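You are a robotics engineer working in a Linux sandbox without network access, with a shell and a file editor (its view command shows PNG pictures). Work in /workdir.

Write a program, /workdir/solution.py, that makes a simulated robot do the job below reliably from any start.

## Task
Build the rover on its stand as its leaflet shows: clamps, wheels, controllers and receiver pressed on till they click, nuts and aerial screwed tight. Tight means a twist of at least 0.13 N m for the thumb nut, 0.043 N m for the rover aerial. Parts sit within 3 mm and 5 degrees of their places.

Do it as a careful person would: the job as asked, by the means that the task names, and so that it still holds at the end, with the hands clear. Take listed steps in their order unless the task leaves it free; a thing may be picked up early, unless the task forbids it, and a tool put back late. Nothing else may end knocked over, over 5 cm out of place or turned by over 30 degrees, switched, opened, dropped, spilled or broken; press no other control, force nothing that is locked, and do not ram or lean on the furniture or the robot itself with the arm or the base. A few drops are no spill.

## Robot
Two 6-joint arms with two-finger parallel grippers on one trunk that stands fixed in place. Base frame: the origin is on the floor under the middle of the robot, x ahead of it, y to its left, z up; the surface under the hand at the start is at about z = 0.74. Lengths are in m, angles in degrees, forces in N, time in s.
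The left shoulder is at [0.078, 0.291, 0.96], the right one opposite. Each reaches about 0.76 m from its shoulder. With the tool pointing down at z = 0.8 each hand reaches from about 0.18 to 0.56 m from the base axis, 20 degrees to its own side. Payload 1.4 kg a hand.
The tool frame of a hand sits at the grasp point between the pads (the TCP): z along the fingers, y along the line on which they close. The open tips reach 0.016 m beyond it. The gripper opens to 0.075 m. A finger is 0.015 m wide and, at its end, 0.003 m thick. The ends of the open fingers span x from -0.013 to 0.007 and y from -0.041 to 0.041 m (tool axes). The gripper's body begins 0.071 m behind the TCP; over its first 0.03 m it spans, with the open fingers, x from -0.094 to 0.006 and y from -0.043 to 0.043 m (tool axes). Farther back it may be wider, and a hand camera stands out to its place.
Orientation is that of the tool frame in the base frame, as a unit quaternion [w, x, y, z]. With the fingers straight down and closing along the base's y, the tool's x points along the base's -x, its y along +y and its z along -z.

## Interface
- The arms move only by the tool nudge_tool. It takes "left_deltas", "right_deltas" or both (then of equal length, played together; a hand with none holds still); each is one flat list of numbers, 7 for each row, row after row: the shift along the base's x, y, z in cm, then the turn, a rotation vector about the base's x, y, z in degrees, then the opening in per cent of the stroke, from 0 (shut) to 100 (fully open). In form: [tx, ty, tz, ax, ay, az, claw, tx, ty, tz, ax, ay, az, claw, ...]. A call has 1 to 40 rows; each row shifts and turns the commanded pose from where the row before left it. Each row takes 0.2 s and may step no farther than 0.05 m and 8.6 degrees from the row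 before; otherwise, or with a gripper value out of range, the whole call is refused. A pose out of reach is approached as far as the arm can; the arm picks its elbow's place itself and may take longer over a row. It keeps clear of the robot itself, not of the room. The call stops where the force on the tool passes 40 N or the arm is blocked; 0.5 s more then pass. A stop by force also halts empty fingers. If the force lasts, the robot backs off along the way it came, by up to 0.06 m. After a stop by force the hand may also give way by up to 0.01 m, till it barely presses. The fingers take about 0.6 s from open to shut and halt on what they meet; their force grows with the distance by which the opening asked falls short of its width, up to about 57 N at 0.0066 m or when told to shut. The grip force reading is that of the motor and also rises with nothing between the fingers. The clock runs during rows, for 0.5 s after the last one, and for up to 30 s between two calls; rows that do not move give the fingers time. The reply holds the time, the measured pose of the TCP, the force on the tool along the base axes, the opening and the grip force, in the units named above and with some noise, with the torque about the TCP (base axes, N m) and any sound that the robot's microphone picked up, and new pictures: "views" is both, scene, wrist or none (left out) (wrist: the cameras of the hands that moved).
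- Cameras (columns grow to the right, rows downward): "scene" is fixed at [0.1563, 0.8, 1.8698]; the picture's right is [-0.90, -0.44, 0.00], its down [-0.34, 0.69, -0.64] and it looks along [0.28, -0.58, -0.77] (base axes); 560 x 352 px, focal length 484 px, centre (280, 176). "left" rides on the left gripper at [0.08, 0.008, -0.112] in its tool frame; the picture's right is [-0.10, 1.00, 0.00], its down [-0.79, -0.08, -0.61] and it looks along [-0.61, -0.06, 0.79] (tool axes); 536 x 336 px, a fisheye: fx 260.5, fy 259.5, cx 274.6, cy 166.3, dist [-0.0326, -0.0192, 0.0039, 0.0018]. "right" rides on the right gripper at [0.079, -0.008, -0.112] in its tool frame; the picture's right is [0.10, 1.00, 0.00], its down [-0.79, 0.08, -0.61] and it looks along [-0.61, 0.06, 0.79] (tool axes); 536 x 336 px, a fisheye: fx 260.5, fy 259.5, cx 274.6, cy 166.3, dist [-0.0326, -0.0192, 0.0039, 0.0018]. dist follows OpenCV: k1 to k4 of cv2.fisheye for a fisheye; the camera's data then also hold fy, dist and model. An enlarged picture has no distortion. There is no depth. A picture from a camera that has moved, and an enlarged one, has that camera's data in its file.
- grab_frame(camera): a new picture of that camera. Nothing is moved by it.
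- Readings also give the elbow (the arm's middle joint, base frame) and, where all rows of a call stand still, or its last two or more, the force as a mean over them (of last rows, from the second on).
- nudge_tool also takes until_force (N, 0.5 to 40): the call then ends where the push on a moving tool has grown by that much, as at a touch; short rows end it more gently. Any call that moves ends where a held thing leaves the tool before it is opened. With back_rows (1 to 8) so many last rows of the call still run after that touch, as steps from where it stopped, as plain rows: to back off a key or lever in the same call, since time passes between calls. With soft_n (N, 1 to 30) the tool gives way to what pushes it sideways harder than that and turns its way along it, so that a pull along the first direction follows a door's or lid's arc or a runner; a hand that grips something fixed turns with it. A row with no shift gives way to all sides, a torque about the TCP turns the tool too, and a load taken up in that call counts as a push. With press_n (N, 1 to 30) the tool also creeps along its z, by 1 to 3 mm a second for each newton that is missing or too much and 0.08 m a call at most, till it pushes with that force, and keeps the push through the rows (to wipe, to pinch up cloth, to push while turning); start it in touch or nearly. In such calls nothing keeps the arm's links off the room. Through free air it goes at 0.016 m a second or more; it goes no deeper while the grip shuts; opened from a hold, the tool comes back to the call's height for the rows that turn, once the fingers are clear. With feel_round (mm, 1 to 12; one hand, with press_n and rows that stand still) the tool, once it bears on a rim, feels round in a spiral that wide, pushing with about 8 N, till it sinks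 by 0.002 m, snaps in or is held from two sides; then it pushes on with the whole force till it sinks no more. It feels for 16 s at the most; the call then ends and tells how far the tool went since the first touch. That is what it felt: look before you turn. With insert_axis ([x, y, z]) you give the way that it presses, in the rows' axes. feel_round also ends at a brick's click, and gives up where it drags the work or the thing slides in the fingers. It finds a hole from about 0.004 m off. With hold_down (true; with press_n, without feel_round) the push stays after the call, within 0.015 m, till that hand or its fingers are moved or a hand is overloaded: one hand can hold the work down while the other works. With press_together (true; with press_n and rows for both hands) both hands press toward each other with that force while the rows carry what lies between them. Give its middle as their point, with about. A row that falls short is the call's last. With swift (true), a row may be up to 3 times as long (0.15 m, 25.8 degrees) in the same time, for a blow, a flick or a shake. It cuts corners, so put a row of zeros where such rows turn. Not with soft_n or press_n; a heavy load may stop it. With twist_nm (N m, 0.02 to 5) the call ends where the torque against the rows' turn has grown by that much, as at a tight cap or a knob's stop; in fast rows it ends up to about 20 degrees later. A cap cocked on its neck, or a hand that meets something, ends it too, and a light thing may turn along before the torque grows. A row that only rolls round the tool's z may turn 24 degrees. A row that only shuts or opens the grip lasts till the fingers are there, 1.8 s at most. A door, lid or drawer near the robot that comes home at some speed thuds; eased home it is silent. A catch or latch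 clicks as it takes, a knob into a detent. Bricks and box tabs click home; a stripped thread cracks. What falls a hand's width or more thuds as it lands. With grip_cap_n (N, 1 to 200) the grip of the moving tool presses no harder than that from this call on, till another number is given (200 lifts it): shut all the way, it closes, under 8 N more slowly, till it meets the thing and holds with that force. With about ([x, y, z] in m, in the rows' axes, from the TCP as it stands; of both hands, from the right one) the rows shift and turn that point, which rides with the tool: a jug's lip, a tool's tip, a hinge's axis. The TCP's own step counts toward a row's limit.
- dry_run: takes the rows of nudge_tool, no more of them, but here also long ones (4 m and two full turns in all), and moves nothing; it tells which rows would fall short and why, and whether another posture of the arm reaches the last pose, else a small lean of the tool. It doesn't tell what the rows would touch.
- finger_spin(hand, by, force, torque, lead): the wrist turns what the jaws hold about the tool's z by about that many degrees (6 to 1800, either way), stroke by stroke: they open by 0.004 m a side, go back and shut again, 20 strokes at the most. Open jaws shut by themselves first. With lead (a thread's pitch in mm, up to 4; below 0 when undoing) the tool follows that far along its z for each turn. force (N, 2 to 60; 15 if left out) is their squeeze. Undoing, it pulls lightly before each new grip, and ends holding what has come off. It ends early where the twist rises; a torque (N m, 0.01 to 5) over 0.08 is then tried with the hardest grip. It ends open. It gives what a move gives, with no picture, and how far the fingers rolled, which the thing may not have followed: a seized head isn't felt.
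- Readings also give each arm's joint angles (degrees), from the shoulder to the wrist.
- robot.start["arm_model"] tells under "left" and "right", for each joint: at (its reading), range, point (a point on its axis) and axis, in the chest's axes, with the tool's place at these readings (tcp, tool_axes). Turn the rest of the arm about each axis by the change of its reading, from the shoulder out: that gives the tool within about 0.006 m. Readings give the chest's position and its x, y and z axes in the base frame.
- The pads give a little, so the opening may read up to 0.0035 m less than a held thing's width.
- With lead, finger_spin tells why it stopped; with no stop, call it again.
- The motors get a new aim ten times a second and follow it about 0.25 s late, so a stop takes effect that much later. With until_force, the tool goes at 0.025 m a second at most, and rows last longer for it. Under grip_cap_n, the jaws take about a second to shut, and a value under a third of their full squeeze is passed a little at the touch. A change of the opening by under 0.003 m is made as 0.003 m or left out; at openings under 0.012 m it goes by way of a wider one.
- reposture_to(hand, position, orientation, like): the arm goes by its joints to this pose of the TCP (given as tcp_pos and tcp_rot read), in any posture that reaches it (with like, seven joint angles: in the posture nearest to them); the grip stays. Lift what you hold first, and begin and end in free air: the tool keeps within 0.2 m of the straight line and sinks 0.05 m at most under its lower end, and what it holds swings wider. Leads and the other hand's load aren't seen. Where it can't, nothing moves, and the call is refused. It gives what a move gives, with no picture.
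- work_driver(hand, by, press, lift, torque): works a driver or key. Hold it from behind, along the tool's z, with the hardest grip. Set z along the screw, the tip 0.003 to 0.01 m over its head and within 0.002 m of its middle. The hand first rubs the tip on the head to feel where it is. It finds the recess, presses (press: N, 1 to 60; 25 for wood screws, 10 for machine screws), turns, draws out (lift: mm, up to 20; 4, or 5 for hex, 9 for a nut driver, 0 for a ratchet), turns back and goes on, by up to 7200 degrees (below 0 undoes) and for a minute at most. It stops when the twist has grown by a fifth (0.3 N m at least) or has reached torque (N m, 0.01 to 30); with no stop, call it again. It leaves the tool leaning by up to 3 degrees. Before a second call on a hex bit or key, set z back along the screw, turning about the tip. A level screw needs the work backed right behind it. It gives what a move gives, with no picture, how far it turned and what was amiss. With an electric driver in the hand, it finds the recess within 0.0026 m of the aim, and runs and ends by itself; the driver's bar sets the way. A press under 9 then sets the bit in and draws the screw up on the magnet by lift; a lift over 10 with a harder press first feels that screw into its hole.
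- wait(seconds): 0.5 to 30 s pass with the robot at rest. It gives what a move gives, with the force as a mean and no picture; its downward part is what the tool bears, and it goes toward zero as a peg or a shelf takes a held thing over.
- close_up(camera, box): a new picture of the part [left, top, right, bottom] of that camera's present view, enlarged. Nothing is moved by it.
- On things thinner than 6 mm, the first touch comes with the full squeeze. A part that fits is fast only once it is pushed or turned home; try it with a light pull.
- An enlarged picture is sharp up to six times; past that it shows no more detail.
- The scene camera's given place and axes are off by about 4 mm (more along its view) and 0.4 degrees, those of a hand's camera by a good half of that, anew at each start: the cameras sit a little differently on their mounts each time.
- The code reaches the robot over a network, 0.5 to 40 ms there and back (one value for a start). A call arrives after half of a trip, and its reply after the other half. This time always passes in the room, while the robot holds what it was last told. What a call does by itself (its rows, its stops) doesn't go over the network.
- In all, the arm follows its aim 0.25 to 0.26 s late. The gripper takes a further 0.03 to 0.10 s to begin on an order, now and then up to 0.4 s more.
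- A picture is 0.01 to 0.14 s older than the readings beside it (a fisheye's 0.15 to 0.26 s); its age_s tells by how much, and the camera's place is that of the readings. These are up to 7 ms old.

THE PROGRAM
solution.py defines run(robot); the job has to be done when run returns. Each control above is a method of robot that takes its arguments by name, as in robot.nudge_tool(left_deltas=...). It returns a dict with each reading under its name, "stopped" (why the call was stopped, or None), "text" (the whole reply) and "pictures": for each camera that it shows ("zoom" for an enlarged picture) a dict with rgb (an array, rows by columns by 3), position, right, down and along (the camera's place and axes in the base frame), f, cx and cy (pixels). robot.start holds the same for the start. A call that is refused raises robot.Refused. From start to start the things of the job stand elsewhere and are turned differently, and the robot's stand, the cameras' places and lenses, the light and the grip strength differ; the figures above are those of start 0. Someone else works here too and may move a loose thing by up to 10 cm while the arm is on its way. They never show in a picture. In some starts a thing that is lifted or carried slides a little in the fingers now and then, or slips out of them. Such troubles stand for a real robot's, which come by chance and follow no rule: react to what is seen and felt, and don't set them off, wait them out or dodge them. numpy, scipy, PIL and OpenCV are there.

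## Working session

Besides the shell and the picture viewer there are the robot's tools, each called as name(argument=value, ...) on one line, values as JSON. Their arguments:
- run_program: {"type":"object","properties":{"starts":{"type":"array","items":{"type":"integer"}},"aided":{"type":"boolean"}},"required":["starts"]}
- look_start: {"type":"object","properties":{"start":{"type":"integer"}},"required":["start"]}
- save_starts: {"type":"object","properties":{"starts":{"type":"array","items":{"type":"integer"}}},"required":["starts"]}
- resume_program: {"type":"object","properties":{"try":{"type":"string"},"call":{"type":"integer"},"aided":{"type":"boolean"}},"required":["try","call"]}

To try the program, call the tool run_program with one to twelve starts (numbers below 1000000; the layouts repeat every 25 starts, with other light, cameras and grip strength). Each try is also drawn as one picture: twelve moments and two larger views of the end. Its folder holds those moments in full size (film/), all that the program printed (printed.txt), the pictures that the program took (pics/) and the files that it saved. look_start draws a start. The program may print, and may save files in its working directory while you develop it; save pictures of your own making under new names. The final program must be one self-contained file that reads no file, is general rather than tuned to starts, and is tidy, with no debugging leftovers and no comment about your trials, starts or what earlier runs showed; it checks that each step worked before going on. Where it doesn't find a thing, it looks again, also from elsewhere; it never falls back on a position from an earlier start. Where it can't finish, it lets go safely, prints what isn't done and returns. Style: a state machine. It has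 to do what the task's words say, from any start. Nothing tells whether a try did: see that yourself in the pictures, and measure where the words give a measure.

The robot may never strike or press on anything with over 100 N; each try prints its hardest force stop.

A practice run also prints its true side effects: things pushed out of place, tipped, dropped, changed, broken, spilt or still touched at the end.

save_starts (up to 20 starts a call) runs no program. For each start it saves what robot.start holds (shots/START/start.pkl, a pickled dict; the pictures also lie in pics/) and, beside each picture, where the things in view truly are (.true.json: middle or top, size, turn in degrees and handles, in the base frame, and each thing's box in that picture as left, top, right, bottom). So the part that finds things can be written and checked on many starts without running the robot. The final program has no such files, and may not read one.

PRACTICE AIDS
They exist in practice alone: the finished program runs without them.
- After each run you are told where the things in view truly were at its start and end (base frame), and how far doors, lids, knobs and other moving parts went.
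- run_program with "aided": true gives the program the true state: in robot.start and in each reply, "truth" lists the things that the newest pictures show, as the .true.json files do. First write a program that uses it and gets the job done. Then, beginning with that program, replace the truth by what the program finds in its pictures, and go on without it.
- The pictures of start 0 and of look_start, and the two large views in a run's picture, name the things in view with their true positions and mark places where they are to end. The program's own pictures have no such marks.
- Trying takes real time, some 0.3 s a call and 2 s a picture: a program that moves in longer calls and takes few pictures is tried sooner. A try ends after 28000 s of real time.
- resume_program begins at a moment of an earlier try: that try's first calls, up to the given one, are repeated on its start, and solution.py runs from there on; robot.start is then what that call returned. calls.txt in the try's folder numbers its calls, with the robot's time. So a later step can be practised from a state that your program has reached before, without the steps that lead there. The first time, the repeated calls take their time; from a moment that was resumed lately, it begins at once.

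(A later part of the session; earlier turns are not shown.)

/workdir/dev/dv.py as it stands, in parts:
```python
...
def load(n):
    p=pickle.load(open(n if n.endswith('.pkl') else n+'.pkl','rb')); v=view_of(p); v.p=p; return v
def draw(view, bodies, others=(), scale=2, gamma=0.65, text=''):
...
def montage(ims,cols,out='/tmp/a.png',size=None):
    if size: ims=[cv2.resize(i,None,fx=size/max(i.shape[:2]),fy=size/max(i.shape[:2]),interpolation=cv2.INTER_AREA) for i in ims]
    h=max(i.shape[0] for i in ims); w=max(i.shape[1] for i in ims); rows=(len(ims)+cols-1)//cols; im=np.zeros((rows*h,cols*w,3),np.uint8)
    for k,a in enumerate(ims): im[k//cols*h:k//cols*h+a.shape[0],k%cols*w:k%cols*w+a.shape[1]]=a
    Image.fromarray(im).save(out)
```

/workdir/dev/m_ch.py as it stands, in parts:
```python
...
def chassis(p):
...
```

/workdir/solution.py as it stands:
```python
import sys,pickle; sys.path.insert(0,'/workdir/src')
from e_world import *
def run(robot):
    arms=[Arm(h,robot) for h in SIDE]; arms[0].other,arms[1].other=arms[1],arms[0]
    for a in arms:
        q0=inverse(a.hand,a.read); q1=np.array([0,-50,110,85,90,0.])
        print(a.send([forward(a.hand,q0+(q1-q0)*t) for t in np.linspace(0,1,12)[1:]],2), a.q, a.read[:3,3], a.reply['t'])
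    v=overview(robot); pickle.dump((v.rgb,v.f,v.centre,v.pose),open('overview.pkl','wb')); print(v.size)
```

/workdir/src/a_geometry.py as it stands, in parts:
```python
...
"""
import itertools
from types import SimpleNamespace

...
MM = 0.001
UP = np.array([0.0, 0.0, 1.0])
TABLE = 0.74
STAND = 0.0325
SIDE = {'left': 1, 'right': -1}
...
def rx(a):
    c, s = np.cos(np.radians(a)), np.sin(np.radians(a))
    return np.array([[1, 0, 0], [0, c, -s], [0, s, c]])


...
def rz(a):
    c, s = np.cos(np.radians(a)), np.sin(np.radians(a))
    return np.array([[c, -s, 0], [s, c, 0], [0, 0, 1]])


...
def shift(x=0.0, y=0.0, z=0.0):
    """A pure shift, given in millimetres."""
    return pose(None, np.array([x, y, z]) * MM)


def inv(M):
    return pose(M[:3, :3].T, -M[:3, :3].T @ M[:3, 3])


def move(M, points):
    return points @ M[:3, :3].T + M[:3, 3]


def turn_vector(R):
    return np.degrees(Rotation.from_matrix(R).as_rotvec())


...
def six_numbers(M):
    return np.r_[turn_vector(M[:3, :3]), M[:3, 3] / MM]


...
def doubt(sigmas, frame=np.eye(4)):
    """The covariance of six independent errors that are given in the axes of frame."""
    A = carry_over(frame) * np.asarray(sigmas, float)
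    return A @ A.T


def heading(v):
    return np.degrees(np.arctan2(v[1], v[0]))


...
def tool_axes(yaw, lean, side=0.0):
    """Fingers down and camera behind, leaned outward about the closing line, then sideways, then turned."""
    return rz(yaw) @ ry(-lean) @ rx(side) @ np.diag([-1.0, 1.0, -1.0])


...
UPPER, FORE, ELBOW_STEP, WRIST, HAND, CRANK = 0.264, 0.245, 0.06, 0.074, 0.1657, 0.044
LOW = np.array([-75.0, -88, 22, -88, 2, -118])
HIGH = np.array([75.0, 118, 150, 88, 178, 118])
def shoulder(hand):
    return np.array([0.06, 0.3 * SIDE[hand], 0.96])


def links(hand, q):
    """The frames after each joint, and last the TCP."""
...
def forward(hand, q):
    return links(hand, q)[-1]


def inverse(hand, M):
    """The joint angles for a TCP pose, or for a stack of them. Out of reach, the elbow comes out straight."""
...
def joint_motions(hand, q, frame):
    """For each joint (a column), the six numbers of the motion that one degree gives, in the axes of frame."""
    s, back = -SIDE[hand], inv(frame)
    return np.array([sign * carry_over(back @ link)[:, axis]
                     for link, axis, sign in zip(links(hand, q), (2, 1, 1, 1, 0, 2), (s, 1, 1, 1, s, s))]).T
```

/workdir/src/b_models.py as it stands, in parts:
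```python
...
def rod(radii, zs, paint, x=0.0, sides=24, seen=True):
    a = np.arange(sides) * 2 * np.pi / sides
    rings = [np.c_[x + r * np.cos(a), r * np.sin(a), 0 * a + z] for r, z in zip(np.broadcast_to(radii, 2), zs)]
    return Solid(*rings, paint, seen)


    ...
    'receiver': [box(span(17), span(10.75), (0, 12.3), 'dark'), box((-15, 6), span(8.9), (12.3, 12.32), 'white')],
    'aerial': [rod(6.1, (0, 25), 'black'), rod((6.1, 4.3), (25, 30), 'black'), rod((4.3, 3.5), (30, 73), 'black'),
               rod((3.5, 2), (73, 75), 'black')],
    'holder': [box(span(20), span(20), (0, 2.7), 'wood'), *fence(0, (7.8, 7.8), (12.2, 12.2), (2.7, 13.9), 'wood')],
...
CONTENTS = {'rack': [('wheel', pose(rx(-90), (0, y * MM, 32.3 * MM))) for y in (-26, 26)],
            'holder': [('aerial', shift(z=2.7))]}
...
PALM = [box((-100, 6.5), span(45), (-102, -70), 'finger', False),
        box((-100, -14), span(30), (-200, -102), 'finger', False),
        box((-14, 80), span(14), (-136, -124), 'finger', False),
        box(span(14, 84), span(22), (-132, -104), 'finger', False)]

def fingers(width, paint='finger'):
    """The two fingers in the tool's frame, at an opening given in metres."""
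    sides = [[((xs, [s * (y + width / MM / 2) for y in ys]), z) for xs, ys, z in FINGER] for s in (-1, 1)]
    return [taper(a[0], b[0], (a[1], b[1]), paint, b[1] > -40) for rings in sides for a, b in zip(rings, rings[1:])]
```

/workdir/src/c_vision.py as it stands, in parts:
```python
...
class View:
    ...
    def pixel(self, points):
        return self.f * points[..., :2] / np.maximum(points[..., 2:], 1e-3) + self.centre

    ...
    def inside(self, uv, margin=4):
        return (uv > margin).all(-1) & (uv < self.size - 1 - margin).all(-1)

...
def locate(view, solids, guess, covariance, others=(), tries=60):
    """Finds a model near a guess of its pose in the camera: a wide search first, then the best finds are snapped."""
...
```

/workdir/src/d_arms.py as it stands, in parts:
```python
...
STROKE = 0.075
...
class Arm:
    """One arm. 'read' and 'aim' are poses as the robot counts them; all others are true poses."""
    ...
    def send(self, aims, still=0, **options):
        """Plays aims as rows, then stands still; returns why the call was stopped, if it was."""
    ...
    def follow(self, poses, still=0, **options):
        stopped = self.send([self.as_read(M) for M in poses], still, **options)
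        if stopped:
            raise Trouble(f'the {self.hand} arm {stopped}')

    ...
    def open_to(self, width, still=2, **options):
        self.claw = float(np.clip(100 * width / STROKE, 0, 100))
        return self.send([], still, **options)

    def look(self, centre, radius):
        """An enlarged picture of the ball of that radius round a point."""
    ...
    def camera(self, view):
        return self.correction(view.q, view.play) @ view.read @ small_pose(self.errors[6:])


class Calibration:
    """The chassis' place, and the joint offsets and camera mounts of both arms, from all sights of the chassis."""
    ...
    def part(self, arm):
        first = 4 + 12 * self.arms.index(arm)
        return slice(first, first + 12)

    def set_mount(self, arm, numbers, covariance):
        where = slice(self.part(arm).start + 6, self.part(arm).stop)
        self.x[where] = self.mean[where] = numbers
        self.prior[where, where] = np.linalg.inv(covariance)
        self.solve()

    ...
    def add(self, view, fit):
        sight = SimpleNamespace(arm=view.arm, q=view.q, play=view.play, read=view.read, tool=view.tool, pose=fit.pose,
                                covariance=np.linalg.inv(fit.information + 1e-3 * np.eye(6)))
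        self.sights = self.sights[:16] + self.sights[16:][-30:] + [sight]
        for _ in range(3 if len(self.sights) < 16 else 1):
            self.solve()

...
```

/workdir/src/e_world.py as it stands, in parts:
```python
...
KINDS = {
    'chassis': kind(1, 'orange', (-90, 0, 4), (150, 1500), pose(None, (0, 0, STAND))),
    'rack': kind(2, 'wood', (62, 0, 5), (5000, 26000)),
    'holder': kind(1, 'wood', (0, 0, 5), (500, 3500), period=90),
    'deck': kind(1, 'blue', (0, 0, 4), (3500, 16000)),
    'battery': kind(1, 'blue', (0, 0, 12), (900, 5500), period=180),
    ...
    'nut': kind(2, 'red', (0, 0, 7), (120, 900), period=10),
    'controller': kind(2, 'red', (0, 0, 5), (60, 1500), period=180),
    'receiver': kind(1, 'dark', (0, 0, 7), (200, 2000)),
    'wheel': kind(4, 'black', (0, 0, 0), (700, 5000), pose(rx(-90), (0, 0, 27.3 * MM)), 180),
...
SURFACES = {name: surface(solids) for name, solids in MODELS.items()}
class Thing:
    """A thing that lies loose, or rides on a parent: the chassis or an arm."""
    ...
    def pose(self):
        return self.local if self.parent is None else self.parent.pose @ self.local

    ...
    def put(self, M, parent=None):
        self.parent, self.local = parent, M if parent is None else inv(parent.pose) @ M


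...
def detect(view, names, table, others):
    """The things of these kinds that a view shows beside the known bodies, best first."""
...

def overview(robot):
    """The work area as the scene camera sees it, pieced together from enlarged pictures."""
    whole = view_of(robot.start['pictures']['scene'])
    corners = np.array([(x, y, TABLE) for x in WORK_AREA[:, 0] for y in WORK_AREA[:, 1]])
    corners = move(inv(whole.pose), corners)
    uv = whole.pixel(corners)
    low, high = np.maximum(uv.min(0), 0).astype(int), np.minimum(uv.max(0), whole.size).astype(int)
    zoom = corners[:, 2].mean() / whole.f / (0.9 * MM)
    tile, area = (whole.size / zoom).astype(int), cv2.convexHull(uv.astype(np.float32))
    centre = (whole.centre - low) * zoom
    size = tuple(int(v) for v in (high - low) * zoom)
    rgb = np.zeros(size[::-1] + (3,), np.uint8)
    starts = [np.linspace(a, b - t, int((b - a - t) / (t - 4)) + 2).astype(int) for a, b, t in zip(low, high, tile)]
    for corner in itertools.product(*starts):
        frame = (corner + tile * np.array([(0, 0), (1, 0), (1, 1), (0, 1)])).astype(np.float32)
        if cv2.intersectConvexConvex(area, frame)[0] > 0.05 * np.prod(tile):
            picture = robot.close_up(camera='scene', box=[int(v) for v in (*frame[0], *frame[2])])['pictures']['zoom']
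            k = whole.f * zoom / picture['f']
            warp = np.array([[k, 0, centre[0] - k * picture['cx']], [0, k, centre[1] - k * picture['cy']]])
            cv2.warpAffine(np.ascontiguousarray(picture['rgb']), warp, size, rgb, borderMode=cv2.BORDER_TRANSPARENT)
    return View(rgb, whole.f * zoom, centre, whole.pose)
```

```bash
cd /workdir; tail -c 2500 runs/009_start1/printed.txt; python - <<'EOF'
import pickle
s=pickle.load(open('shots/0/start.pkl','rb'))
print({k:(v if not isinstance(v,dict) else list(v)) for k,v in s.items() if k!='text'})
EOF
```

```text
{'stopped': None, 't': 0.0, 'left_tcp_pos': [0.2979, 0.1486, 0.9856], 'left_tcp_rot': [-0.002, 0.001, 1.0, -0.002], 'left_wrist_force': [0.4, -0.1, 0.5], 'left_torque': [-0.01, -0.01, -0.01], 'left_grip_width': 0.075, 'left_finger_force': 0.1, 'left_joint angles': [28.1, 10.5, 0.0, 91.8, 77.8, 89.8, 28.0], 'left_elbow': [0.12, 0.268, 1.22], 'right_tcp_pos': [0.2821, -0.4321, 0.9824], 'right_tcp_rot': [0.0, 0.001, 1.0, -0.007], 'right_wrist_force': [0.4, 0.1, -1.3], 'right_torque': [-0.03, 0.0, -0.03], 'right_grip_width': 0.075, 'right_finger_force': 0.1, 'right_joint angles': [-26.0, 5.1, 0.0, 98.7, 75.9, 90.7, -26.0], 'right_elbow': [0.0988, -0.3189, 1.223], 'chest position': [-0.0, 0.0, 0.9599], 'chest axes': [[1.0, 0.0, 0.0], [0.0, 1.0, 0.0], [0.0, 0.0, 1.0]], 'pictures': ['scene', 'right', 'left'], 'arm_model': ['left', 'right']}
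```

```bash
cd /workdir; cat runs/009_start1/solution.py; python - <<'EOF'
import pickle
L=pickle.load(open('runs/009_start1/log.pkl','rb'))
print(type(L),len(L)); print(L[5])
EOF
```

```text
import sys; sys.path.insert(0,'/workdir/dev')
from ex import *
def run(robot):
    e=Ex(robot); h='right'; log=[]
    def rec(tag,r): log.append((tag,r['t'],e.cmd[h].copy(),pose(r,h),joints(r,h),r[h+'_wrist_force'],r[h+'_torque'],r['stopped'],r['text']))
    def mv(tag,d,n=1,still=0,**k):
        e.cmd[h]=T(None,np.array(d)/1000)@e.cmd[h]
        rec(tag,robot.nudge_tool(right_deltas=[*(float(x) for x in np.array(d)/10/n),0,0,0,e.claw[h]]*n+[0,0,0,0,0,0,e.claw[h]]*still,**k))
    M=T(tool(15,35),(0.58,-0.15,0.88)); rec('go',e.go(h,M,joint=True,quiet=True,claw=0,still=4))
    for i in range(5): mv('zero',(0,0,0))
    for i in range(8): mv('dz',(0,0,-.5),1,3)
    for i in range(6): mv('dx',(.5,0,0),1,3)
    for i in range(6): mv('dy',(0,.5,0),1,3)
    for n in (1,4,12):
        for i in range(4):
            mv('up',(0,0,15),1,0); mv('dn%d'%n,(0,0,-15),n,3)
    M=T(tool(-10,25),(0.42,-0.42,0.80)); rec('go',e.go(h,M,joint=True,quiet=True,still=3))
    mv('touch',(0,0,-70),14,0,until_force=4); e.cmd[h]=log[-1][3].copy()
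    for i in range(10): mv('push',(0,0,-3),1,3)
    for i in range(5): mv('side',(0,3,0),1,3)
    for i in range(5): mv('fore',(3,0,0),1,3)
    mv('up',(0,0,45),2,3)
    for p in (5,15,30):
        mv('press%d'%p,(0,0,0),15,0,press_n=p,insert_axis=[0,0,-1]); mv('zero',(0,0,0),3); mv('up',(0,0,15),2,3)
    mv('feel',(0,0,0),10,0,press_n=12,insert_axis=[0,0,-1],feel_round=3); mv('zero',(0,0,0),3); mv('up',(0,0,15),2,3)
    pickle.dump(log,open('log.pkl','wb'))
<class 'list'> 85
('zero', 7.1, array([[-0.79124012, -0.25881905,  0.55403229,  0.58      ],
       [-0.21201215,  0.96592583,  0.14845251, -0.15      ],
       [-0.57357644,  0.        , -0.81915204,  0.88      ],
       [ 0.        ,  0.        ,  0.        ,  1.        ]]), array([[-0.79094423, -0.26033628,  0.55374384,  0.579     ],
       [-0.21261113,  0.96551738,  0.15024213, -0.1497    ],
       [-0.57376278,  0.00110104, -0.81902079,  0.8806    ],
       [ 0.        ,  0.        ,  0.        ,  1.        ]]), array([16.3, 41. , 75.8, 28.3, 90.6,  0.9]), [1.5, 1.0, 0.6], [0.01, 0.04, 0.05], None, "t: 7.1\nleft_tcp_pos: [0.3452, 0.2554, 0.985]\nleft_tcp_rot: [-0.002, -0.002, 1.0, -0.003]\nleft_wrist_force: [0.0, 0.1, 0.1]\nleft_mean force: [0.14, -0.04, 0.27]\nleft_torque: [0.01, 0.0, -0.03]\nleft_grip_width: 0.0751\nleft_finger_force: 0.0\nleft_joint angles: [7.6, 13.3, 0.0, 88.5, 78.3, 89.7, 7.7]\nleft_elbow: [0.14, 0.289, 1.217]\nright_tcp_pos: [0.579, -0.1497, 0.8806]\nright_tcp_rot: [0.298, -0.125, 0.945, 0.04]\nright_wrist_force: [1.5, 1.0, 0.6]\nright_mean force: [1.57, 0.51, 0.58]\nright_torque: [0.01, 0.04, 0.05]\nright_grip_width: 0.0\nright_finger_force: 44.5\nright_joint angles: [16.3, 41.0, 0.0, 75.8, 28.3, 90.6, 0.9]\nright_elbow: [0.2451, -0.2461, 1.1592]\nright joints allow a turn about the tool's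 z of: [120.0, -120.0]\nchest position: [-0.0, 0.0, 0.9601]\nchest axes: [[1.0, 0.0, 0.0], [0.0, 1.0, 0.0], [0.0, 0.0, 1.0]]")
```

```bash
cd /workdir/dev; cat > stiff.py <<'EOF'
from dv import *
L=pickle.load(open('/workdir/runs/009_start1/log.pkl','rb'))
for tag,t,C,P,q,F,T,st,txt in L:
    if tag in('dz','push','side','fore','touch') or tag.startswith('press'):
        qa,qr=inverse('right',C),inverse('right',P)
        m=joint_motions('right',qr,pose(None,P[:3,3]))
        tau=-(m[3:].T@np.array(F)*MM*180/np.pi+m[:3].T@np.array(T))
        print(f'{tag:7s}',qa-qr,tau,np.array(F))
EOF
python stiff.py
```

```text
dz      [-0.04  0.28 -0.23 -0.04  0.08  0.01] [-0.43  0.32  0.55  0.36  0.14 -0.05] [1.2 1.2 0.4]
dz      [-0.02  0.27 -0.1  -0.16  0.09  0.02] [-0.08 -0.44 -0.43 -0.19  0.    0.05] [-0.6 -0.1 -0.8]
dz      [-0.02  0.3  -0.03 -0.26  0.09  0.02] [-0.18  0.08 -0.05 -0.07  0.06 -0.03] [-0.6  0.2  0.2]
dz      [-0.03  0.26 -0.1  -0.04  0.07  0.02] [-0.1  -0.17 -0.22 -0.14  0.08  0.  ] [-0.4  0.  -0.2]
dz      [-0.03  0.29 -0.03 -0.13  0.07  0.02] [-0.17 -0.29 -0.53 -0.37  0.03  0.  ] [-1.5 -0.1 -0.3]
dz      [ 0.03  0.24  0.13 -0.12  0.23  0.15] [-0.5   0.5   0.53  0.29  0.18 -0.04] [0.6 1.1 0.8]
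dz      [ 0.03  0.26  0.18 -0.2   0.23  0.15] [ 0.08 -0.38 -0.47 -0.3   0.02 -0.01] [-0.8 -0.4 -0.5]
dz      [ 0.01  0.26  0.12 -0.15  0.22  0.14] [-0.22  0.63  0.43  0.1   0.06  0.  ] [0.  0.4 1.3]
touch   [ -0.05  12.06   2.32 -14.51  -0.32  -0.08] [-0.05 -0.23 -0.38 -0.2   0.05 -0.03] [-0.7  0.4 -0.3]
push    [ 0.01  0.08  0.3  -0.38  0.    0.01] [-0.04 -0.29 -0.62 -0.36  0.02 -0.04] [-1.3  0.6 -0.1]
push    [ 0.07  0.27  0.26 -0.18  0.13  0.14] [ 0.2   0.58  0.41  0.1  -0.06 -0.03] [-0.1 -0.4  1.6]
push    [ 0.04  0.21  0.34 -0.21  0.12  0.1 ] [ 0.03  0.04  0.03 -0.01 -0.03  0.02] [ 0.  -0.1  0.2]
push    [ 0.05  0.06  0.66 -0.48  0.1   0.13] [ 0.    0.05 -0.24 -0.19 -0.04  0.01] [-0.9  0.3  0.6]
push    [-0.02  0.2   0.4  -0.36  0.07  0.06] [-0.41 -0.11 -0.22 -0.14  0.21 -0.03] [-0.1  1.1  0. ]
push    [-0.05  0.12  0.55 -0.42  0.06  0.04] [-0.15  0.11 -0.12 -0.14  0.06  0.01] [-0.5  0.5  0.7]
push    [-0.05  0.23  0.39 -0.27  0.08  0.03] [ 0.   -0.   -0.13 -0.09  0.01  0.  ] [-0.4  0.1  0.2]
push    [-0.    0.02  0.54 -0.31  0.08  0.08] [ 0.12  0.57  0.43  0.13 -0.04 -0.01] [ 0.1 -0.3  1.5]
push    [ 0.04  0.17  0.51 -0.44  0.1   0.12] [-0.14  0.33  0.35  0.15  0.03  0.04] [0.5 0.1 0.7]
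push    [ 0.04  0.27  0.54 -0.46  0.12  0.11] [ 0.09 -0.04 -0.23 -0.17 -0.05 -0.  ] [-0.7  0.   0.3]
side    [ 0.09  0.05  0.56 -0.4   0.22  0.14] [ 0.19  0.52  0.53  0.22 -0.07 -0.01] [ 0.5 -0.6  1.1]
side    [ 0.07 -0.03  0.33 -0.13  0.32  0.11] [ 0.17  0.13  0.23  0.12 -0.07  0.07] [ 0.3 -0.7  0.1]
side    [ 0.02 -0.17  0.37 -0.14  0.27  0.07] [0.06 0.27 0.5  0.26 0.02 0.  ] [ 1.  -0.5  0.2]
side    [-0.01 -0.29  0.38 -0.28  0.35  0.15] [-0.01 -0.02  0.27  0.2   0.03  0.01] [ 0.9 -0.3 -0.6]
side    [ 0.02 -0.35  0.29 -0.12  0.37  0.18] [-0.15  0.26  0.31  0.14  0.09  0.03] [0.5 0.1 0.5]
fore    [0.03 0.   0.04 0.12 0.43 0.16] [ 0.41 -0.14 -0.45 -0.26 -0.19  0.09] [-1.5 -0.8  0.2]
fore    [0.11 0.12 0.21 0.07 0.51 0.22] [ 0.23  0.23 -0.14 -0.11 -0.07  0.02] [-1.2 -0.3  1. ]
fore    [0.14 0.27 0.1  0.02 0.52 0.24] [ 0.16  0.1  -0.16 -0.12 -0.04  0.01] [-0.9 -0.2  0.6]
fore    [0.05 0.01 0.23 0.05 0.44 0.06] [ 0.14 -0.1  -0.45 -0.26 -0.06  0.02] [-1.4  0.   0.3]
fore    [ 0.12 -0.03  0.23  0.08  0.47  0.12] [ 0.3   0.46 -0.03 -0.14 -0.11  0.04] [-1.3 -0.5  1.8]
press5  [ 0.16 -6.85 -2.58  9.71  0.48  0.15] [ 0.15 -0.22 -0.51 -0.31 -0.05  0.03] [-1.3 -0.1  0.1]
press15 [  0.13 -10.93  -4.34  15.57   0.47   0.12] [ 0.44  4.42  0.35 -0.91 -0.12  0.05] [-7.8  0.9 16.5]
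press30 [  0.23 -13.14  -5.37  18.4    0.67   0.2 ] [ 0.15  8.47  0.68 -1.72  0.06 -0.01] [-14.4   3.5  31.4]
```

```bash
cd /workdir; python - <<'EOF'
s=open('src/b_models.py').read()
s=s.replace("rod((4.3, 3.5), (30, 73), 'black'),\n               rod((3.5, 2), (73, 75), 'black')]","rod((4.3, 3.5), (30, 81), 'black'),\n               rod((3.5, 2), (81, 83), 'black')]")
s=s.replace("def fingers(width, paint='finger'):","@functools.lru_cache(64)\ndef fingers(width, paint='finger'):")
open('src/b_models.py','w').write(s)
s=open('src/a_geometry.py').read()
s=s.replace("import itertools\n","import functools\nimport itertools\n")
open('src/a_geometry.py','w').write(s)
EOF
cat > src/f_plan.py <<'EOF'
from e_world import *  #dev


# ---------------------------------------------------------------- grips and where the hand fits

PAD = np.array([0, 0, 11 * MM])
LEANS = range(-30, 56, 5)
HOVER = 0.045


def pinches(sites, width, leans=LEANS, cost=0.0, yaws=(0, 180)):
    """Ways to pinch a lying part. A site has the closing line as its y, and its origin where the fingertips end."""
    found = []
    for site, lean, yaw in itertools.product(sites, leans, yaws):
        R, a = tool_axes(yaw, lean), np.radians(abs(lean))
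        M = site @ pose(R, UP * (5 * np.cos(a) + 6 * np.sin(a)) * MM - R @ PAD)
        found.append(SimpleNamespace(pose=M, width=width * MM, cost=cost + abs(lean - 15) / 100))
    return found


def about_x(height, angle):
    return shift(z=height) @ pose(rx(angle))


CROSS = pose(rz(90))
GRIPS = {
    'motor': pinches([about_x(9.9, roll) @ shift(x, 0, -4.5) for roll in range(-40, 50, 10) for x in (24.5,)], 5,
                     range(-30, 31, 10))
    + pinches([about_x(9.9, roll) @ shift(-13, 0, -3) for roll in range(-30, 31, 10)], 20, range(-30, 51, 10), 0.5)
    + pinches([shift(-8, 0, 5) @ CROSS], 41.1, cost=1),
    'clamp': pinches([shift(x, -4.2, z) for x in (-33, -28, -20, 20, 28, 33) for z in (2, 5)], 8.4),
    'wheel': pinches([shift(x, 0, z) for x in (-8, 0, 8) for z in (36,)], 20),
    'battery': pinches([shift(x, 0, 7.5) for x in (0,)], 34.8)
    + pinches([shift(x, 0, 7.5) for x in (-22, 22)], 34.8, cost=1) + pinches([shift(0, 0, 7.5) @ CROSS], 69.8, cost=2),
    'deck': pinches([shift(0, 0, 1.8)], 52.1) + pinches([shift(x, 0, 1.8) for x in (-30, 30)], 52.1, cost=0.5)
    + pinches([shift(x, 0, 1.8) for x in (-65, 65)], 52.1, cost=1.5),
    'nut': pinches([shift(z=5.5)], 19.6, yaws=(0,)),
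    'controller': pinches([shift(z=8.2) @ CROSS], 26.9) + pinches([shift(z=8.2)], 19.6, cost=0.3),
    'receiver': pinches([shift(z=5.6) @ CROSS], 34) + pinches([shift(z=5.6)], 21.5, cost=0.3),
    'aerial': pinches([shift(z=13.5)], 12.2, yaws=(0,)),
}
TURNS = {'motor': 4, 'clamp': 2, 'battery': 2, 'controller': 2, 'nut': 24, 'aerial': 24}


def likenesses(name):
    """The turns of a part that leave it looking the same."""
    n = TURNS.get(name, 1)
    return np.array([pose(rz(360 * k / n)) for k in range(n)])


def grip_poses(name):
    rest = np.eye(4) if name == 'aerial' else KINDS[name].rest
    return np.array([inv(rest) @ grip.pose for grip in GRIPS[name]])


def way_out(T):
    """The direction in which open fingers come to and leave the tool pose T."""
    d = UP - T[..., 2:3, 1] * T[..., :3, 1] - 0.2 * T[..., :3, 2]
    return d / np.linalg.norm(d, axis=-1, keepdims=True)


def nudged(T, step):
    T = T.copy()
    T[..., :3, 3] += step
    return T


@functools.lru_cache(64)
def hand_shape(width):
    """The hand's faces and corners; its body counts as some millimetres larger than it is."""
    solids = fingers(width) + PALM
    extra = np.array([0, 0.5, 2] * 2 + [4] * len(PALM)) * MM
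    return (np.vstack([s.normals for s in solids]), np.concatenate([s.offsets + e for s, e in zip(solids, extra)]),
            np.vstack([s.corners for s in solids]), np.repeat(extra, 8))


def clearance(hand, T, width, points, table):
    """How far hand and wrist keep from the points and from the table."""
    normals, offsets, corners, extra = hand_shape(round(width, 3))
    frames = links(hand, inverse(hand, T))
    joints = np.array([move(frames[2], np.array([-ELBOW_STEP, 0, FORE - 0.06])), frames[3][:3, 3], frames[4][:3, 3]])
    least = min((move(T, corners)[:, 2] - extra).min(), joints[:, 2].min() - 0.045) - table
    for joint in joints[joints[:, 2] < points[:, 2].max() + 0.055]:
        least = min(least, np.linalg.norm(points - joint, axis=1).min() - 0.045)
    local = move(inv(T), points)
    local = local[((local > corners.min(0) - 0.008) & (local < corners.max(0) + 0.008)).all(1)]
    if len(local):
        least = min(least, (local @ normals.T - offsets).reshape(len(local), -1, 6).max(2).min())
    return least


class Station:
    """A part's pose, where it is to be taken or left, with what stands round it. Rates the grips there."""

    def __init__(self, name, M, around, table, way_in=None):
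        self.name, self.pose, self.table, self.way_in, self.known = name, M, table, way_in, {}
        self.around = around[np.linalg.norm(around[:, :2] - M[:2, 3], axis=1) < 0.38]
        self.tools = M @ likenesses(name)[:, None] @ grip_poses(name)

    def strain(self, arm):
        """For each likeness and grip, a cost that grows near the ends of the arm's reach; beyond them it is infinite."""
        if arm not in self.known:
            T = self.tools
            room = np.minimum(arm.room(T), arm.room(nudged(T, HOVER * way_out(T))) + 1)
            self.known[arm] = np.where(room > 1, 1.5 * np.exp(-room / 8), np.inf)
        return self.known[arm]

    def hold(self, arm, g):
        """The best way to have grip g here, or None."""
        if (arm, g) not in self.known:
            strain, self.known[arm, g] = self.strain(arm)[:, g], None
            for v in np.argsort(strain)[:min(np.isfinite(strain).sum(), 8)]:
                self.known[arm, g] = self.known[arm, g] or self.try_hold(arm, g, v)
        return self.known[arm, g]

    def try_hold(self, arm, g, v):
        T, width = self.tools[v, g], GRIPS[self.name][g].width
        points = np.vstack([self.around, move(self.pose, SURFACES[self.name])])
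        for slack in (7 * MM, 3.5 * MM) if self.way_in is None else (1.5 * MM,):
            opening = min(width + 2 * slack, STROKE)
            trials = [(nudged(T, d * way_out(T)), opening, points) for d in (0, 0.01, 0.025, HOVER)]
            trials += [(nudged(T, d * (UP if self.way_in is None else self.way_in)), width, self.around) for d in (0, 0.012)]
            least = 4 * MM
            for trial in trials:
                least = min(least, clearance(arm.hand, *trial, self.table)) if least > 0.6 * MM else least
            if least > 0.6 * MM:
                cost = self.strain(arm)[v, g] + 0.3 * (4 - least / MM) + (0.5 if slack == 3.5 * MM else 0)
                return SimpleNamespace(station=self, tool=T, part=self.pose @ likenesses(self.name)[v], opening=opening,
                                       cost=cost)
        return None


def carries(arms, source, target, enough=8):
    """Ways for one arm to carry a part from one station to another, the best first."""
    own = np.array([grip.cost for grip in GRIPS[source.name]])
    hopes = [(cost, g, arm) for arm in arms
             for g, cost in enumerate(own + source.strain(arm).min(0) + target.strain(arm).min(0)) if np.isfinite(cost)]
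    found = []
    for _, g, arm in sorted(hopes, key=lambda h: h[0]):
        if len(found) < enough and target.hold(arm, g) and source.hold(arm, g):
            take, leave = source.hold(arm, g), target.hold(arm, g)
            found.append(SimpleNamespace(arm=arm, grip=GRIPS[source.name][g], take=take, leave=leave,
                                         cost=own[g] + take.cost + leave.cost))
    return sorted(found, key=lambda c: c.cost)
EOF
cat > src/g_job.py <<'EOF'
from f_plan import *  #dev


# ---------------------------------------------------------------- the job

PARK = np.array([0, -50, 110, 85, 90, 0.0])
HEADROOM = 0.095
LOOSE = ('holder', 'deck', 'battery', 'clamp', 'motor', 'nut', 'controller', 'receiver')


def level(M):
    """The frame at M's origin with the base's axes, as seen from M."""
    return inv(M) @ pose(None, M[:3, 3])


class Workbench:
    """The two arms and what is known of the things before them, with the basic moves and looks."""

    def __init__(self, robot):
        self.robot, self.arms = robot, [Arm(hand, robot) for hand in SIDE]
        self.arms[0].other, self.arms[1].other = self.arms[::-1]
        self.things, self.chassis, self.calibration = [], None, None

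    @property
    def table(self):
        return self.chassis.pose[2, 3] - STAND if self.chassis else TABLE

    def points(self, without=None):
        return np.vstack([move(t.pose, SURFACES[t.name]) for t in self.things if t is not without and t.parent not in self.arms])

    def bodies(self, view, without=None):
        """All that may hide something in a view."""
        back = inv(view.pose)
        near = [t for t in self.things if t is not without and t.pose[2, 3] > 0
                and view.inside(view.pixel(move(back @ t.pose, SURFACES[t.name][::5])), -10).any()]
        hand = [(fingers(round(view.width, 4)), view.tool)] if hasattr(view, 'arm') else []
        return [(t.solids, back @ t.pose) for t in near] + hand

    def travel(self, arm, M, still=1):
        """Goes to M by the joints, with hand and load high enough over all that stands on the table."""
        if np.abs(inverse(arm.other.hand, arm.other.aim) - PARK).max() > 15:
            self.park(arm.other)
        self.swing(arm, M, still)

    def park(self, arm):
        self.swing(arm, forward(arm.hand, PARK + arm.offsets()), 0)

    def swing(self, arm, M, still):
        shape = hand_shape(STROKE)[2]
        if arm.load:
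            shape = np.vstack([shape, move(arm.load.local, SURFACES[arm.load.name][::10])])
        ceiling = max(self.table + HEADROOM, self.points()[:, 2].max() + 0.02 if self.things else 0)
        start, end = inverse(arm.hand, arm.pose), inverse(arm.hand, M)
        path = []
        for q in np.linspace(start, end, int(np.abs(end - start).max() / 6) + 2):
            P = forward(arm.hand, q)
            P = nudged(P, UP * max(0, ceiling - move(P, shape)[:, 2].min()))
            path.append(forward(arm.hand, np.clip(inverse(arm.hand, P), LOW + arm.offsets(), HIGH + arm.offsets())))
        arm.follow(path + [M], still)

    def viewpoint(self, arm, target, lean, side=0.0, roll=0.0, distance=0.11):
        """A tool pose that shows the target, leaned as asked or as much more as the arm's reach needs."""
        for more in range(0, 60, 5):
            R = tool_axes(heading(target - shoulder(arm.hand)), lean + more, side) @ rz(roll)
            M = pose(R, target - distance * R[:, 2])
            M[2, 3] += max(0, self.table + HEADROOM - move(M, hand_shape(STROKE)[2])[:, 2].min())
            if arm.room(M) > 4:
                return M
        return None

    def sight_chassis(self, arm, view, tries=40):
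        """Finds the chassis in a view and learns from it; tells whether it was found."""
        guess = inv(view.pose) @ self.chassis.pose
        covariance = self.calibration.doubt(view, self.chassis.pose, True)
        others = self.bodies(view, self.chassis)
        fit = locate(view, self.chassis.solids, guess, 2 * covariance + doubt([0.1] * 3 + [0.4] * 3), others, tries)
        trace('chassis', view, fit, self.chassis.solids, others, guess)  #dev
        if fit.found > 0.5:
            self.calibration.add(view, fit)
            view.pose = arm.camera(view)
        return fit if fit.found > 0.5 else None

    def measure_camera(self, arm):
        """Finds how the camera sits on the hand from how it sees the fingers."""
        arm.open_to(0.03)
        view = arm.look(move(arm.pose, np.array([0, 0, -0.005])), 0.04)
        solids = fingers(round(view.width, 4), 'grey')
        fit = locate(view, solids, view.tool, doubt([0.2, 0.2, 0.2, 2, 2, 4], inv(view.tool)))
        trace('fingers', view, fit, solids, (), view.tool)  #dev
        arm.open_to(STROKE, 0)
        if fit.found > 0.4:
            mount = view.tool @ inv(fit.pose)
            self.calibration.set_mount(arm, six_numbers(mount), doubt([0.15, 0.15, 0.15, 0.3, 0.3, 0.6]))

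    def calibrate(self, arm):
        target = move(self.chassis.pose, np.array([0, 0, 0.01]))
        seen = 0
        for i, (lean, side, roll) in enumerate([(25, 0, 0), (25, 0, 70), (35, 35, 30), (55, 0, 0), (35, -35, -30),
                                                (25, 0, -70), (10, 0, 0)]):
            M = self.viewpoint(arm, target, lean, side, roll)
            if M is not None:
                self.travel(arm, M, 2)
                if i == 0:
                    self.measure_camera(arm)
                    arm.send([], 3)
                seen += bool(self.sight_chassis(arm, arm.look(target, 0.125), 150 if seen < 3 else 40))
        return seen

    def survey(self):
        for arm in self.arms:
            self.park(arm)
        view = overview(self.robot)
        keep('overview', (view.rgb, view.f, view.centre, view.pose))  #dev
        for names in (('chassis',), ('rack',), LOOSE):
            found = detect(view, names, TABLE, self.bodies(view))
            for name in names:
                for thing in [t for t in found if t.name == name][:KINDS[name].count]:
                    self.things += [thing] + [Thing(inner, thing.pose @ M) for inner, M in CONTENTS.get(name, [])]
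        self.chassis = self.things[0]
        M = self.chassis.pose
        self.calibration = Calibration(self.arms, pose(rz(heading(M[:, 0])), (*M[:2, 3], TABLE + STAND)), [1, 6, 6, 1.5])
        self.chassis.put(self.calibration.pose, self.calibration)
EOF
cat > dev/harness.py <<'EOF'
"""Development only: traces, checkpoints."""
import sys,os,pickle,time,builtins,json
sys.path.insert(0,'/workdir/src'); sys.path.insert(0,'/workdir/dev')
from dv import *
class Link:
    def __init__(s,robot,calls=0): s.robot=robot; s.calls=calls; s.start=robot.start; s.Refused=robot.Refused; s.t=robot.start['t']; s.log=[]
    def __getattr__(s,name):
        if name.startswith('__'): raise AttributeError(name)
        def call(**k):
            r=getattr(s.robot,name)(**k); s.calls+=1; s.t=r.get('t',s.t)
            if r.get('sound') or r.get('stopped'): say('   !',name,'sound:',r.get('sound'),'stopped:',r.get('stopped'))
            return r
        return call
    def __reduce__(s): return (int,(s.calls,))
H=SimpleNamespace(link=None,n=0,pictures=True)
def say(*a):
    with open('log.txt','a') as f: print(f'[{H.link.calls} {H.link.t:.0f}s]' if H.link else '',*[np.round(x,2) if isinstance(x,(float,np.ndarray,np.floating)) else x for x in a],file=f)
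def trace(tag,view,fit,solids,others,guess):
    H.n+=1; name=f'{H.link.calls:04d}_{tag}' if H.link else f'x{H.n}_{tag}'
    d=gap_(view.pose@guess,view.pose@fit.pose)
    say('  see',tag,'found',fit.found,'surprise',round(fit.surprise,1),'moved',d)
    if H.pictures:
        os.makedirs('tr',exist_ok=True)
        Image.fromarray(draw(view,[(solids,fit.pose)],others,scale=1,text=f'{name} {fit.found:.2f}')).save(f'tr/{name}.jpg',quality=88)
        pickle.dump(dict(rgb=view.rgb,f=view.f,centre=view.centre,pose=view.pose,fit=fit.pose,guess=guess,tool=getattr(view,'tool',None),width=getattr(view,'width',None)),open(f'tr/{name}.pkl','wb'))
def gap_(A,B): return np.r_[turn_vector(B[:3,:3]@A[:3,:3].T),(B[:3,3]-A[:3,3])/MM]
def keep(name,x): pickle.dump(x,open(name+'.pkl','wb'))
def checkpoint(job,label):
    os.makedirs('ck',exist_ok=True); pickle.dump(job,open(f'ck/{H.link.calls:04d}_{label}.pkl','wb'))
builtins.say,builtins.trace,builtins.keep,builtins.checkpoint=say,trace,keep,checkpoint
def begin(robot,cls):
    """A fresh job, or the one saved at the moment that this run resumes from."""
    if robot.start['t']>0:
        best=None
        for f in sorted(glob.glob('/workdir/runs/*/ck/*.pkl'),key=os.path.getmtime):
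            if f.split('/')[3].split('_start')[1].split('_')[0]==os.getcwd().split('_start')[1].split('_')[0] and f.split('/')[3][:3]+'/'+f.split('/')[-1][:4] in open('/workdir/dev/resume.txt').read().split(): best=f
        job=pickle.load(open(best,'rb')); H.link=Link(robot,job.robot); job.robot=H.link
        for a in job.arms: a.robot=H.link
        say('resumed',best)
        return job
    H.link=Link(robot); return cls(H.link)
EOF
cat > solution.py <<'EOF'
import sys; sys.path.insert(0,'/workdir/dev')
from harness import *
from g_job import *
def run(robot):
    w=begin(robot,Workbench); t0=time.process_time()
    w.survey(); say('survey',time.process_time()-t0,[(t.name,round(t.merit,2)) for t in w.things])
    for a in w.arms:
        say(a.hand,w.calibrate(a),a.errors,'cpu',time.process_time()-t0)
    say('chassis',w.calibration.x[:4],w.chassis.pose[:3,3]*1000,'sd',np.sqrt(np.diag(w.calibration.covariance)))
    checkpoint(w,'calibrated')
EOF
python -c "import solution"
```

```text
(no output)
```

run_program(starts=[3,5,10])

```text
start 3: the program ran to its end; ended at 89 s after 45 calls; force stops 0; side effects: none; picture: runs/011_start3/film.png
truly, at the start (base frame, m): gear motor middle [0.349, 0.1, 0.75], turned 85.0 degrees; gear motor middle [0.387, -0.129, 0.75], turned 82.0 degrees; gear motor middle [0.531, 0.198, 0.75], turned 92.0 degrees; gear motor middle [0.47, -0.152, 0.75], turned 60.0 degrees; rover battery middle [0.444, -0.048, 0.749], turned -179.0 degrees; rover deck middle [0.492, -0.45, 0.747], turned -154.0 degrees; rover wheel middle [0.617, 0.195, 0.772], turned 136.0 degrees; rover wheel middle [0.483, -0.232, 0.772], turned 104.0 degrees; rover wheel middle [0.597, 0.243, 0.772], turned 136.0 degrees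; rover wheel middle [0.48, -0.284, 0.772], turned 104.0 degrees; motor clamp middle [0.442, 0.224, 0.748], turned -145.0 degrees; thumb nut middle [0.412, 0.044, 0.746], turned 41.0 degrees; motor clamp middle [0.579, -0.237, 0.753], turned 98.0 degrees; thumb nut middle [0.671, -0.315, 0.746], turned 86.0 degrees; motor controller middle [0.644, -0.144, 0.748], turned 145.0 degrees; motor controller middle [0.48, 0.115, 0.748], turned -38.0 degrees
truly, at the end (base frame, m): gear motor middle [0.349, 0.1, 0.75], turned 85.0 degrees; gear motor middle [0.387, -0.129, 0.75], turned 82.0 degrees; gear motor middle [0.531, 0.198, 0.75], turned 92.0 degrees; gear motor middle [0.47, -0.152, 0.75], turned 60.0 degrees; rover battery middle [0.444, -0.048, 0.749], turned -179.0 degrees; rover deck middle [0.492, -0.45, 0.747], turned -154.0 degrees; rover wheel middle [0.617, 0.195, 0.772], turned 136.0 degrees; rover wheel middle [0.483, -0.232, 0.772], turned 104.0 degrees; rover wheel middle [0.597, 0.243, 0.772], turned 136.0 degrees; rover wheel middle [0.48, -0.284, 0.772], turned 104.0 degrees; motor clamp middle [0.442, 0.224, 0.748], turned -145.0 degrees; thumb nut middle [0.412, 0.044, 0.746], turned 41.0 degrees; motor clamp middle [0.579, -0.237, 0.753], turned 98.0 degrees; thumb nut middle [0.671, -0.315, 0.746], turned 86.0 degrees; motor controller middle [0.644, -0.144, 0.748], turned 145.0 degrees; motor controller middle [0.48, 0.115, 0.748], turned -38.0 degrees

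start 5: the program ran to its end; ended at 90 s after 45 calls; force stops 0; side effects: none; picture: runs/011_start5/film.png
truly, at the start (base frame, m): gear motor middle [0.455, -0.025, 0.75], turned 87.0 degrees; gear motor middle [0.35, -0.228, 0.75], turned 117.0 degrees; gear motor middle [0.523, 0.0, 0.75], turned 75.0 degrees; gear motor middle [0.568, -0.366, 0.75], turned 120.0 degrees; rover battery middle [0.393, -0.072, 0.749], turned -159.0 degrees; rover deck middle [0.432, -0.662, 0.747], turned -30.0 degrees; rover wheel middle [0.478, 0.083, 0.772], turned 111.0 degrees; rover wheel middle [0.542, -0.442, 0.772], turned 97.0 degrees; rover wheel middle [0.48, 0.135, 0.772], turned 111.0 degrees; rover wheel middle [0.534, -0.494, 0.772], turned 97.0 degrees; motor clamp middle [0.67, 0.104, 0.748], turned -85.0 degrees; thumb nut middle [0.579, -0.052, 0.746], turned 51.0 degrees; motor clamp middle [0.659, -0.315, 0.748], turned -163.0 degrees; thumb nut middle [0.455, -0.334, 0.746], turned 85.0 degrees; motor controller middle [0.448, -0.499, 0.748], turned -179.0 degrees; motor controller middle [0.589, -0.268, 0.748], turned -103.0 degrees
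truly, at the end (base frame, m): gear motor middle [0.455, -0.025, 0.75], turned 87.0 degrees; gear motor middle [0.35, -0.228, 0.75], turned 117.0 degrees; gear motor middle [0.523, 0.0, 0.75], turned 75.0 degrees; gear motor middle [0.568, -0.366, 0.75], turned 120.0 degrees; rover battery middle [0.393, -0.072, 0.749], turned -159.0 degrees; rover deck middle [0.432, -0.662, 0.747], turned -30.0 degrees; rover wheel middle [0.478, 0.083, 0.772], turned 111.0 degrees; rover wheel middle [0.542, -0.442, 0.772], turned 97.0 degrees; rover wheel middle [0.48, 0.135, 0.772], turned 111.0 degrees; rover wheel middle [0.534, -0.494, 0.772], turned 97.0 degrees; motor clamp middle [0.67, 0.104, 0.748], turned -85.0 degrees; thumb nut middle [0.579, -0.052, 0.746], turned 51.0 degrees; motor clamp middle [0.659, -0.315, 0.748], turned -163.0 degrees; thumb nut middle [0.455, -0.334, 0.746], turned 85.0 degrees; motor controller middle [0.448, -0.499, 0.748], turned -179.0 degrees; motor controller middle [0.589, -0.268, 0.748], turned -103.0 degrees

start 10: the program ran to its end; ended at 89 s after 48 calls; force stops 0; side effects: none; picture: runs/011_start10/film.png
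truly, at the start (base frame, m): gear motor middle [0.348, -0.01, 0.75], turned 67.0 degrees; gear motor middle [0.603, -0.195, 0.75], turned 88.0 degrees; gear motor middle [0.607, 0.101, 0.75], turned 127.0 degrees; gear motor middle [0.513, -0.234, 0.75], turned 62.0 degrees; rover battery middle [0.763, 0.188, 0.749], turned -165.0 degrees; rover deck middle [0.553, -0.531, 0.747], turned -79.0 degrees; rover wheel middle [0.509, 0.178, 0.772], turned 122.0 degrees; rover wheel middle [0.422, -0.379, 0.772], turned 100.0 degrees; rover wheel middle [0.501, 0.23, 0.772], turned 122.0 degrees; rover wheel middle [0.417, -0.43, 0.772], turned 100.0 degrees; motor clamp middle [0.314, 0.199, 0.748], turned -114.0 degrees; thumb nut middle [0.457, 0.331, 0.746], turned 162.0 degrees; motor clamp middle [0.679, -0.154, 0.748], turned -105.0 degrees; thumb nut middle [0.582, -0.295, 0.746], turned 167.0 degrees; motor controller middle [0.387, -0.135, 0.748], turned -58.0 degrees; motor controller middle [0.449, -0.176, 0.748], turned 114.0 degrees
truly, at the end (base frame, m): gear motor middle [0.348, -0.01, 0.75], turned 67.0 degrees; gear motor middle [0.603, -0.195, 0.75], turned 88.0 degrees; gear motor middle [0.607, 0.101, 0.75], turned 127.0 degrees; gear motor middle [0.513, -0.234, 0.75], turned 62.0 degrees; rover battery middle [0.763, 0.188, 0.749], turned -165.0 degrees; rover deck middle [0.553, -0.531, 0.747], turned -79.0 degrees; rover wheel middle [0.509, 0.178, 0.772], turned 122.0 degrees; rover wheel middle [0.422, -0.379, 0.772], turned 100.0 degrees; rover wheel middle [0.501, 0.23, 0.772], turned 122.0 degrees; rover wheel middle [0.417, -0.43, 0.772], turned 100.0 degrees; motor clamp middle [0.314, 0.199, 0.748], turned -114.0 degrees; thumb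 nut middle [0.457, 0.331, 0.746], turned 162.0 degrees; motor clamp middle [0.679, -0.154, 0.748], turned -105.0 degrees; thumb nut middle [0.582, -0.295, 0.746], turned 167.0 degrees; motor controller middle [0.387, -0.135, 0.748], turned -58.0 degrees; motor controller middle [0.449, -0.176, 0.748], turned 114.0 degrees
```

```bash
cd /workdir; cat runs/011_start3/log.txt; grep -hv "see chassis" runs/011_start{5,10}/log.txt | cut -c1-260;  grep -h "see chassis" runs/011_start{5,10}/log.txt | awk '{printf "%s/%s ",$6,$8}'; cat > dev/m.py <<'EOF'
from dv import *
# montage of trace pictures: m.py cols size files...
cols,size=int(sys.argv[1]),int(sys.argv[2])
montage([np.array(Image.open(f).convert('RGB')) for f in sys.argv[3:]],cols,size=size)
EOF
python dev/m.py 4 400 $(ls runs/011_start3/tr/*.jpg | head -8)
```

```text
[10 6s] survey 7.71 [('chassis', 0.64), ('rack', 0.66), ('wheel', 0.0), ('wheel', 0.0), ('rack', 0.51), ('wheel', 0.0), ('wheel', 0.0), ('holder', 0.64), ('aerial', 0.0), ('deck', 0.7), ('battery', 0.66), ('clamp', 0.97), ('motor', 0.82), ('motor', 0.8), ('motor', 0.8), ('motor', 0.66), ('nut', 0.68), ('nut', 0.68), ('controller', 0.6), ('controller', 0.47), ('receiver', 0.83)]
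[13 20s]   see fingers found 0.48 surprise 2.1 moved [ 0.04 -0.1   0.02  1.4   0.46  2.47]
[15 22s]   see chassis found 0.73 surprise 2.7 moved [  1.39  -2.09   0.04  11.86 -14.88   4.82]
[17 27s]   see chassis found 0.75 surprise 1.8 moved [ 0.19 -0.17  0.08  1.06 -0.29  1.11]
[19 31s]   see chassis found 0.69 surprise 16.2 moved [0.09 0.35 0.36 1.45 1.38 3.14]
[21 36s]   see chassis found 0.67 surprise 5.0 moved [-0.09  0.19  0.28  0.91 -0.22  0.44]
[23 40s]   see chassis found 0.69 surprise 13.9 moved [ 0.04 -0.25 -0.17 -0.52  0.69 -2.74]
[25 44s]   see chassis found 0.7 surprise 2.1 moved [-0.07  0.02 -0.07  0.7   0.7  -0.34]
[27 48s]   see chassis found 0.68 surprise 2.9 moved [-0.09  0.05 -0.18  0.03 -0.5   0.72]
[27 48s] left 7 [-1.7   0.12  0.51  0.73 -2.78  0.28 -0.19 -0.22  0.25 -1.76 -2.63  0.05] cpu 14.2
[31 60s]   see fingers found 0.54 surprise 1.5 moved [-0.2  -0.08 -0.    0.15 -1.12  0.76]
[33 62s]   see chassis found 0.7 surprise 0.0 moved [ 0.76 -0.32 -0.14  1.85  4.5   1.81]
[35 68s]   see chassis found 0.67 surprise 1.0 moved [ 0.26 -0.1  -0.01  0.01  0.01 -0.19]
[37 72s]   see chassis found 0.72 surprise 1.2 moved [ 0.12 -0.17  0.15 -0.73  0.61 -0.08]
[39 76s]   see chassis found 0.64 surprise 2.5 moved [-0.08 -0.   -0.29  1.81  0.18  0.25]
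[41 81s]   see chassis found 0.66 surprise 7.3 moved [-0.03  0.05 -0.16  1.3  -1.53  2.2 ]
[43 85s]   see chassis found 0.75 surprise 1.4 moved [ 0.04  0.1   0.06 -0.08 -0.09 -0.58]
[45 89s]   see chassis found 0.7 surprise 0.4 moved [-0.01 -0.01 -0.01 -0.12  0.07 -0.39]
[45 89s] right 7 [-0.17 -0.09  0.52  0.45  0.31 -0.08 -0.23  0.16  0.02  1.06 -0.24  0.13] cpu 21.17
[45 89s] chassis [ 0.37 -5.   10.76  0.1 ] [548.86  25.03 772.6 ] sd [0.08 0.36 0.61 0.66 0.08 0.14 0.15 0.12 0.07 0.13 0.07 0.08 0.11 0.24 0.24 0.38 0.07 0.14 0.18 0.13 0.07 0.13 0.06 0.08 0.11 0.24 0.24 0.38]
[10 6s] survey 7.73 [('chassis', 0.76), ('rack', 0.67), ('wheel', 0.0), ('wheel', 0.0), ('rack', 0.65), ('wheel', 0.0), ('wheel', 0.0), ('holder', 0.56), ('aerial', 0.0), ('deck', 0.83), ('battery', 0.84), ('clamp', 0.94), ('clamp', 0.92), ('motor', 0.84), ('m
[13 20s]   see fingers found 0.54 surprise 1.2 moved [ 0.06  0.1  -0.02 -1.8   0.92 -1.44]
[27 49s] left 7 [-1.2   0.87 -0.19  2.17  0.46 -2.01 -0.2  -0.03  0.21  0.35  1.58  0.22] cpu 14.59
[31 60s]   see fingers found 0.5 surprise 0.9 moved [-0.06 -0.01 -0.05 -1.52 -0.77  1.91]
[45 90s] right 7 [ 1.47 -0.12  0.22 -2.19  0.29 -1.78 -0.15  0.03 -0.25  0.48 -0.94  1.47] cpu 21.78
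[45 90s] chassis [ 1.43 -2.69  0.98 -1.46] [ 556.42 -163.74  771.04] sd [0.08 0.39 0.67 0.67 0.07 0.14 0.21 0.15 0.08 0.13 0.06 0.08 0.11 0.24 0.25 0.39 0.08 0.14 0.16 0.12 0.07 0.13 0.07 0.08 0.11 0.24 0.23 0.37]
[13 6s] survey 8.59 [('chassis', 0.69), ('rack', 0.77), ('wheel', 0.0), ('wheel', 0.0), ('rack', 0.72), ('wheel', 0.0), ('wheel', 0.0), ('holder', 0.55), ('aerial', 0.0), ('deck', 0.81), ('battery', 0.82), ('clamp', 0.92), ('clamp', 0.72), ('motor', 0.77), ('m
[16 21s]   see fingers found 0.54 surprise 1.2 moved [-0.01  0.    0.01 -1.16 -0.75  1.81]
[30 50s] left 7 [-2.07  1.03 -0.84  4.31 -0.13  1.39 -0.16  0.08  0.24  1.01 -1.56  0.5 ] cpu 15.79
[34 60s]   see fingers found 0.56 surprise 2.4 moved [-0.13 -0.05 -0.04  1.69 -0.15  2.01]
[48 89s] right 7 [ 3.96 -0.81  0.77 -6.63  1.79 -3.01  0.03  0.13 -0.01  1.05 -2.23 -1.29] cpu 22.09
[48 89s] chassis [ 2.86  0.94 20.56 -0.57] [561.65 -45.36 771.93] sd [0.08 0.42 0.68 0.7  0.08 0.14 0.19 0.13 0.07 0.13 0.06 0.08 0.11 0.24 0.24 0.38 0.08 0.15 0.22 0.15 0.07 0.13 0.07 0.08 0.11 0.24 0.24 0.38]
0.73/1.3 0.79/0.9 0.72/19.9 0.7/2.3 0.73/11.9 0.76/3.0 0.72/0.5 0.73/1.4 0.71/1.2 0.75/2.9 0.65/0.6 0.71/4.1 0.77/1.4 0.74/0.6 0.7/5.1 0.8/1.5 0.72/10.9 0.67/2.7 0.73/7.5 0.73/1.5 0.73/0.5 0.74/12.4 0.75/7.2 0.7/7.0 0.66/3.0 0.72/7.2 0.75/2.0 0.63/67.3 
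```

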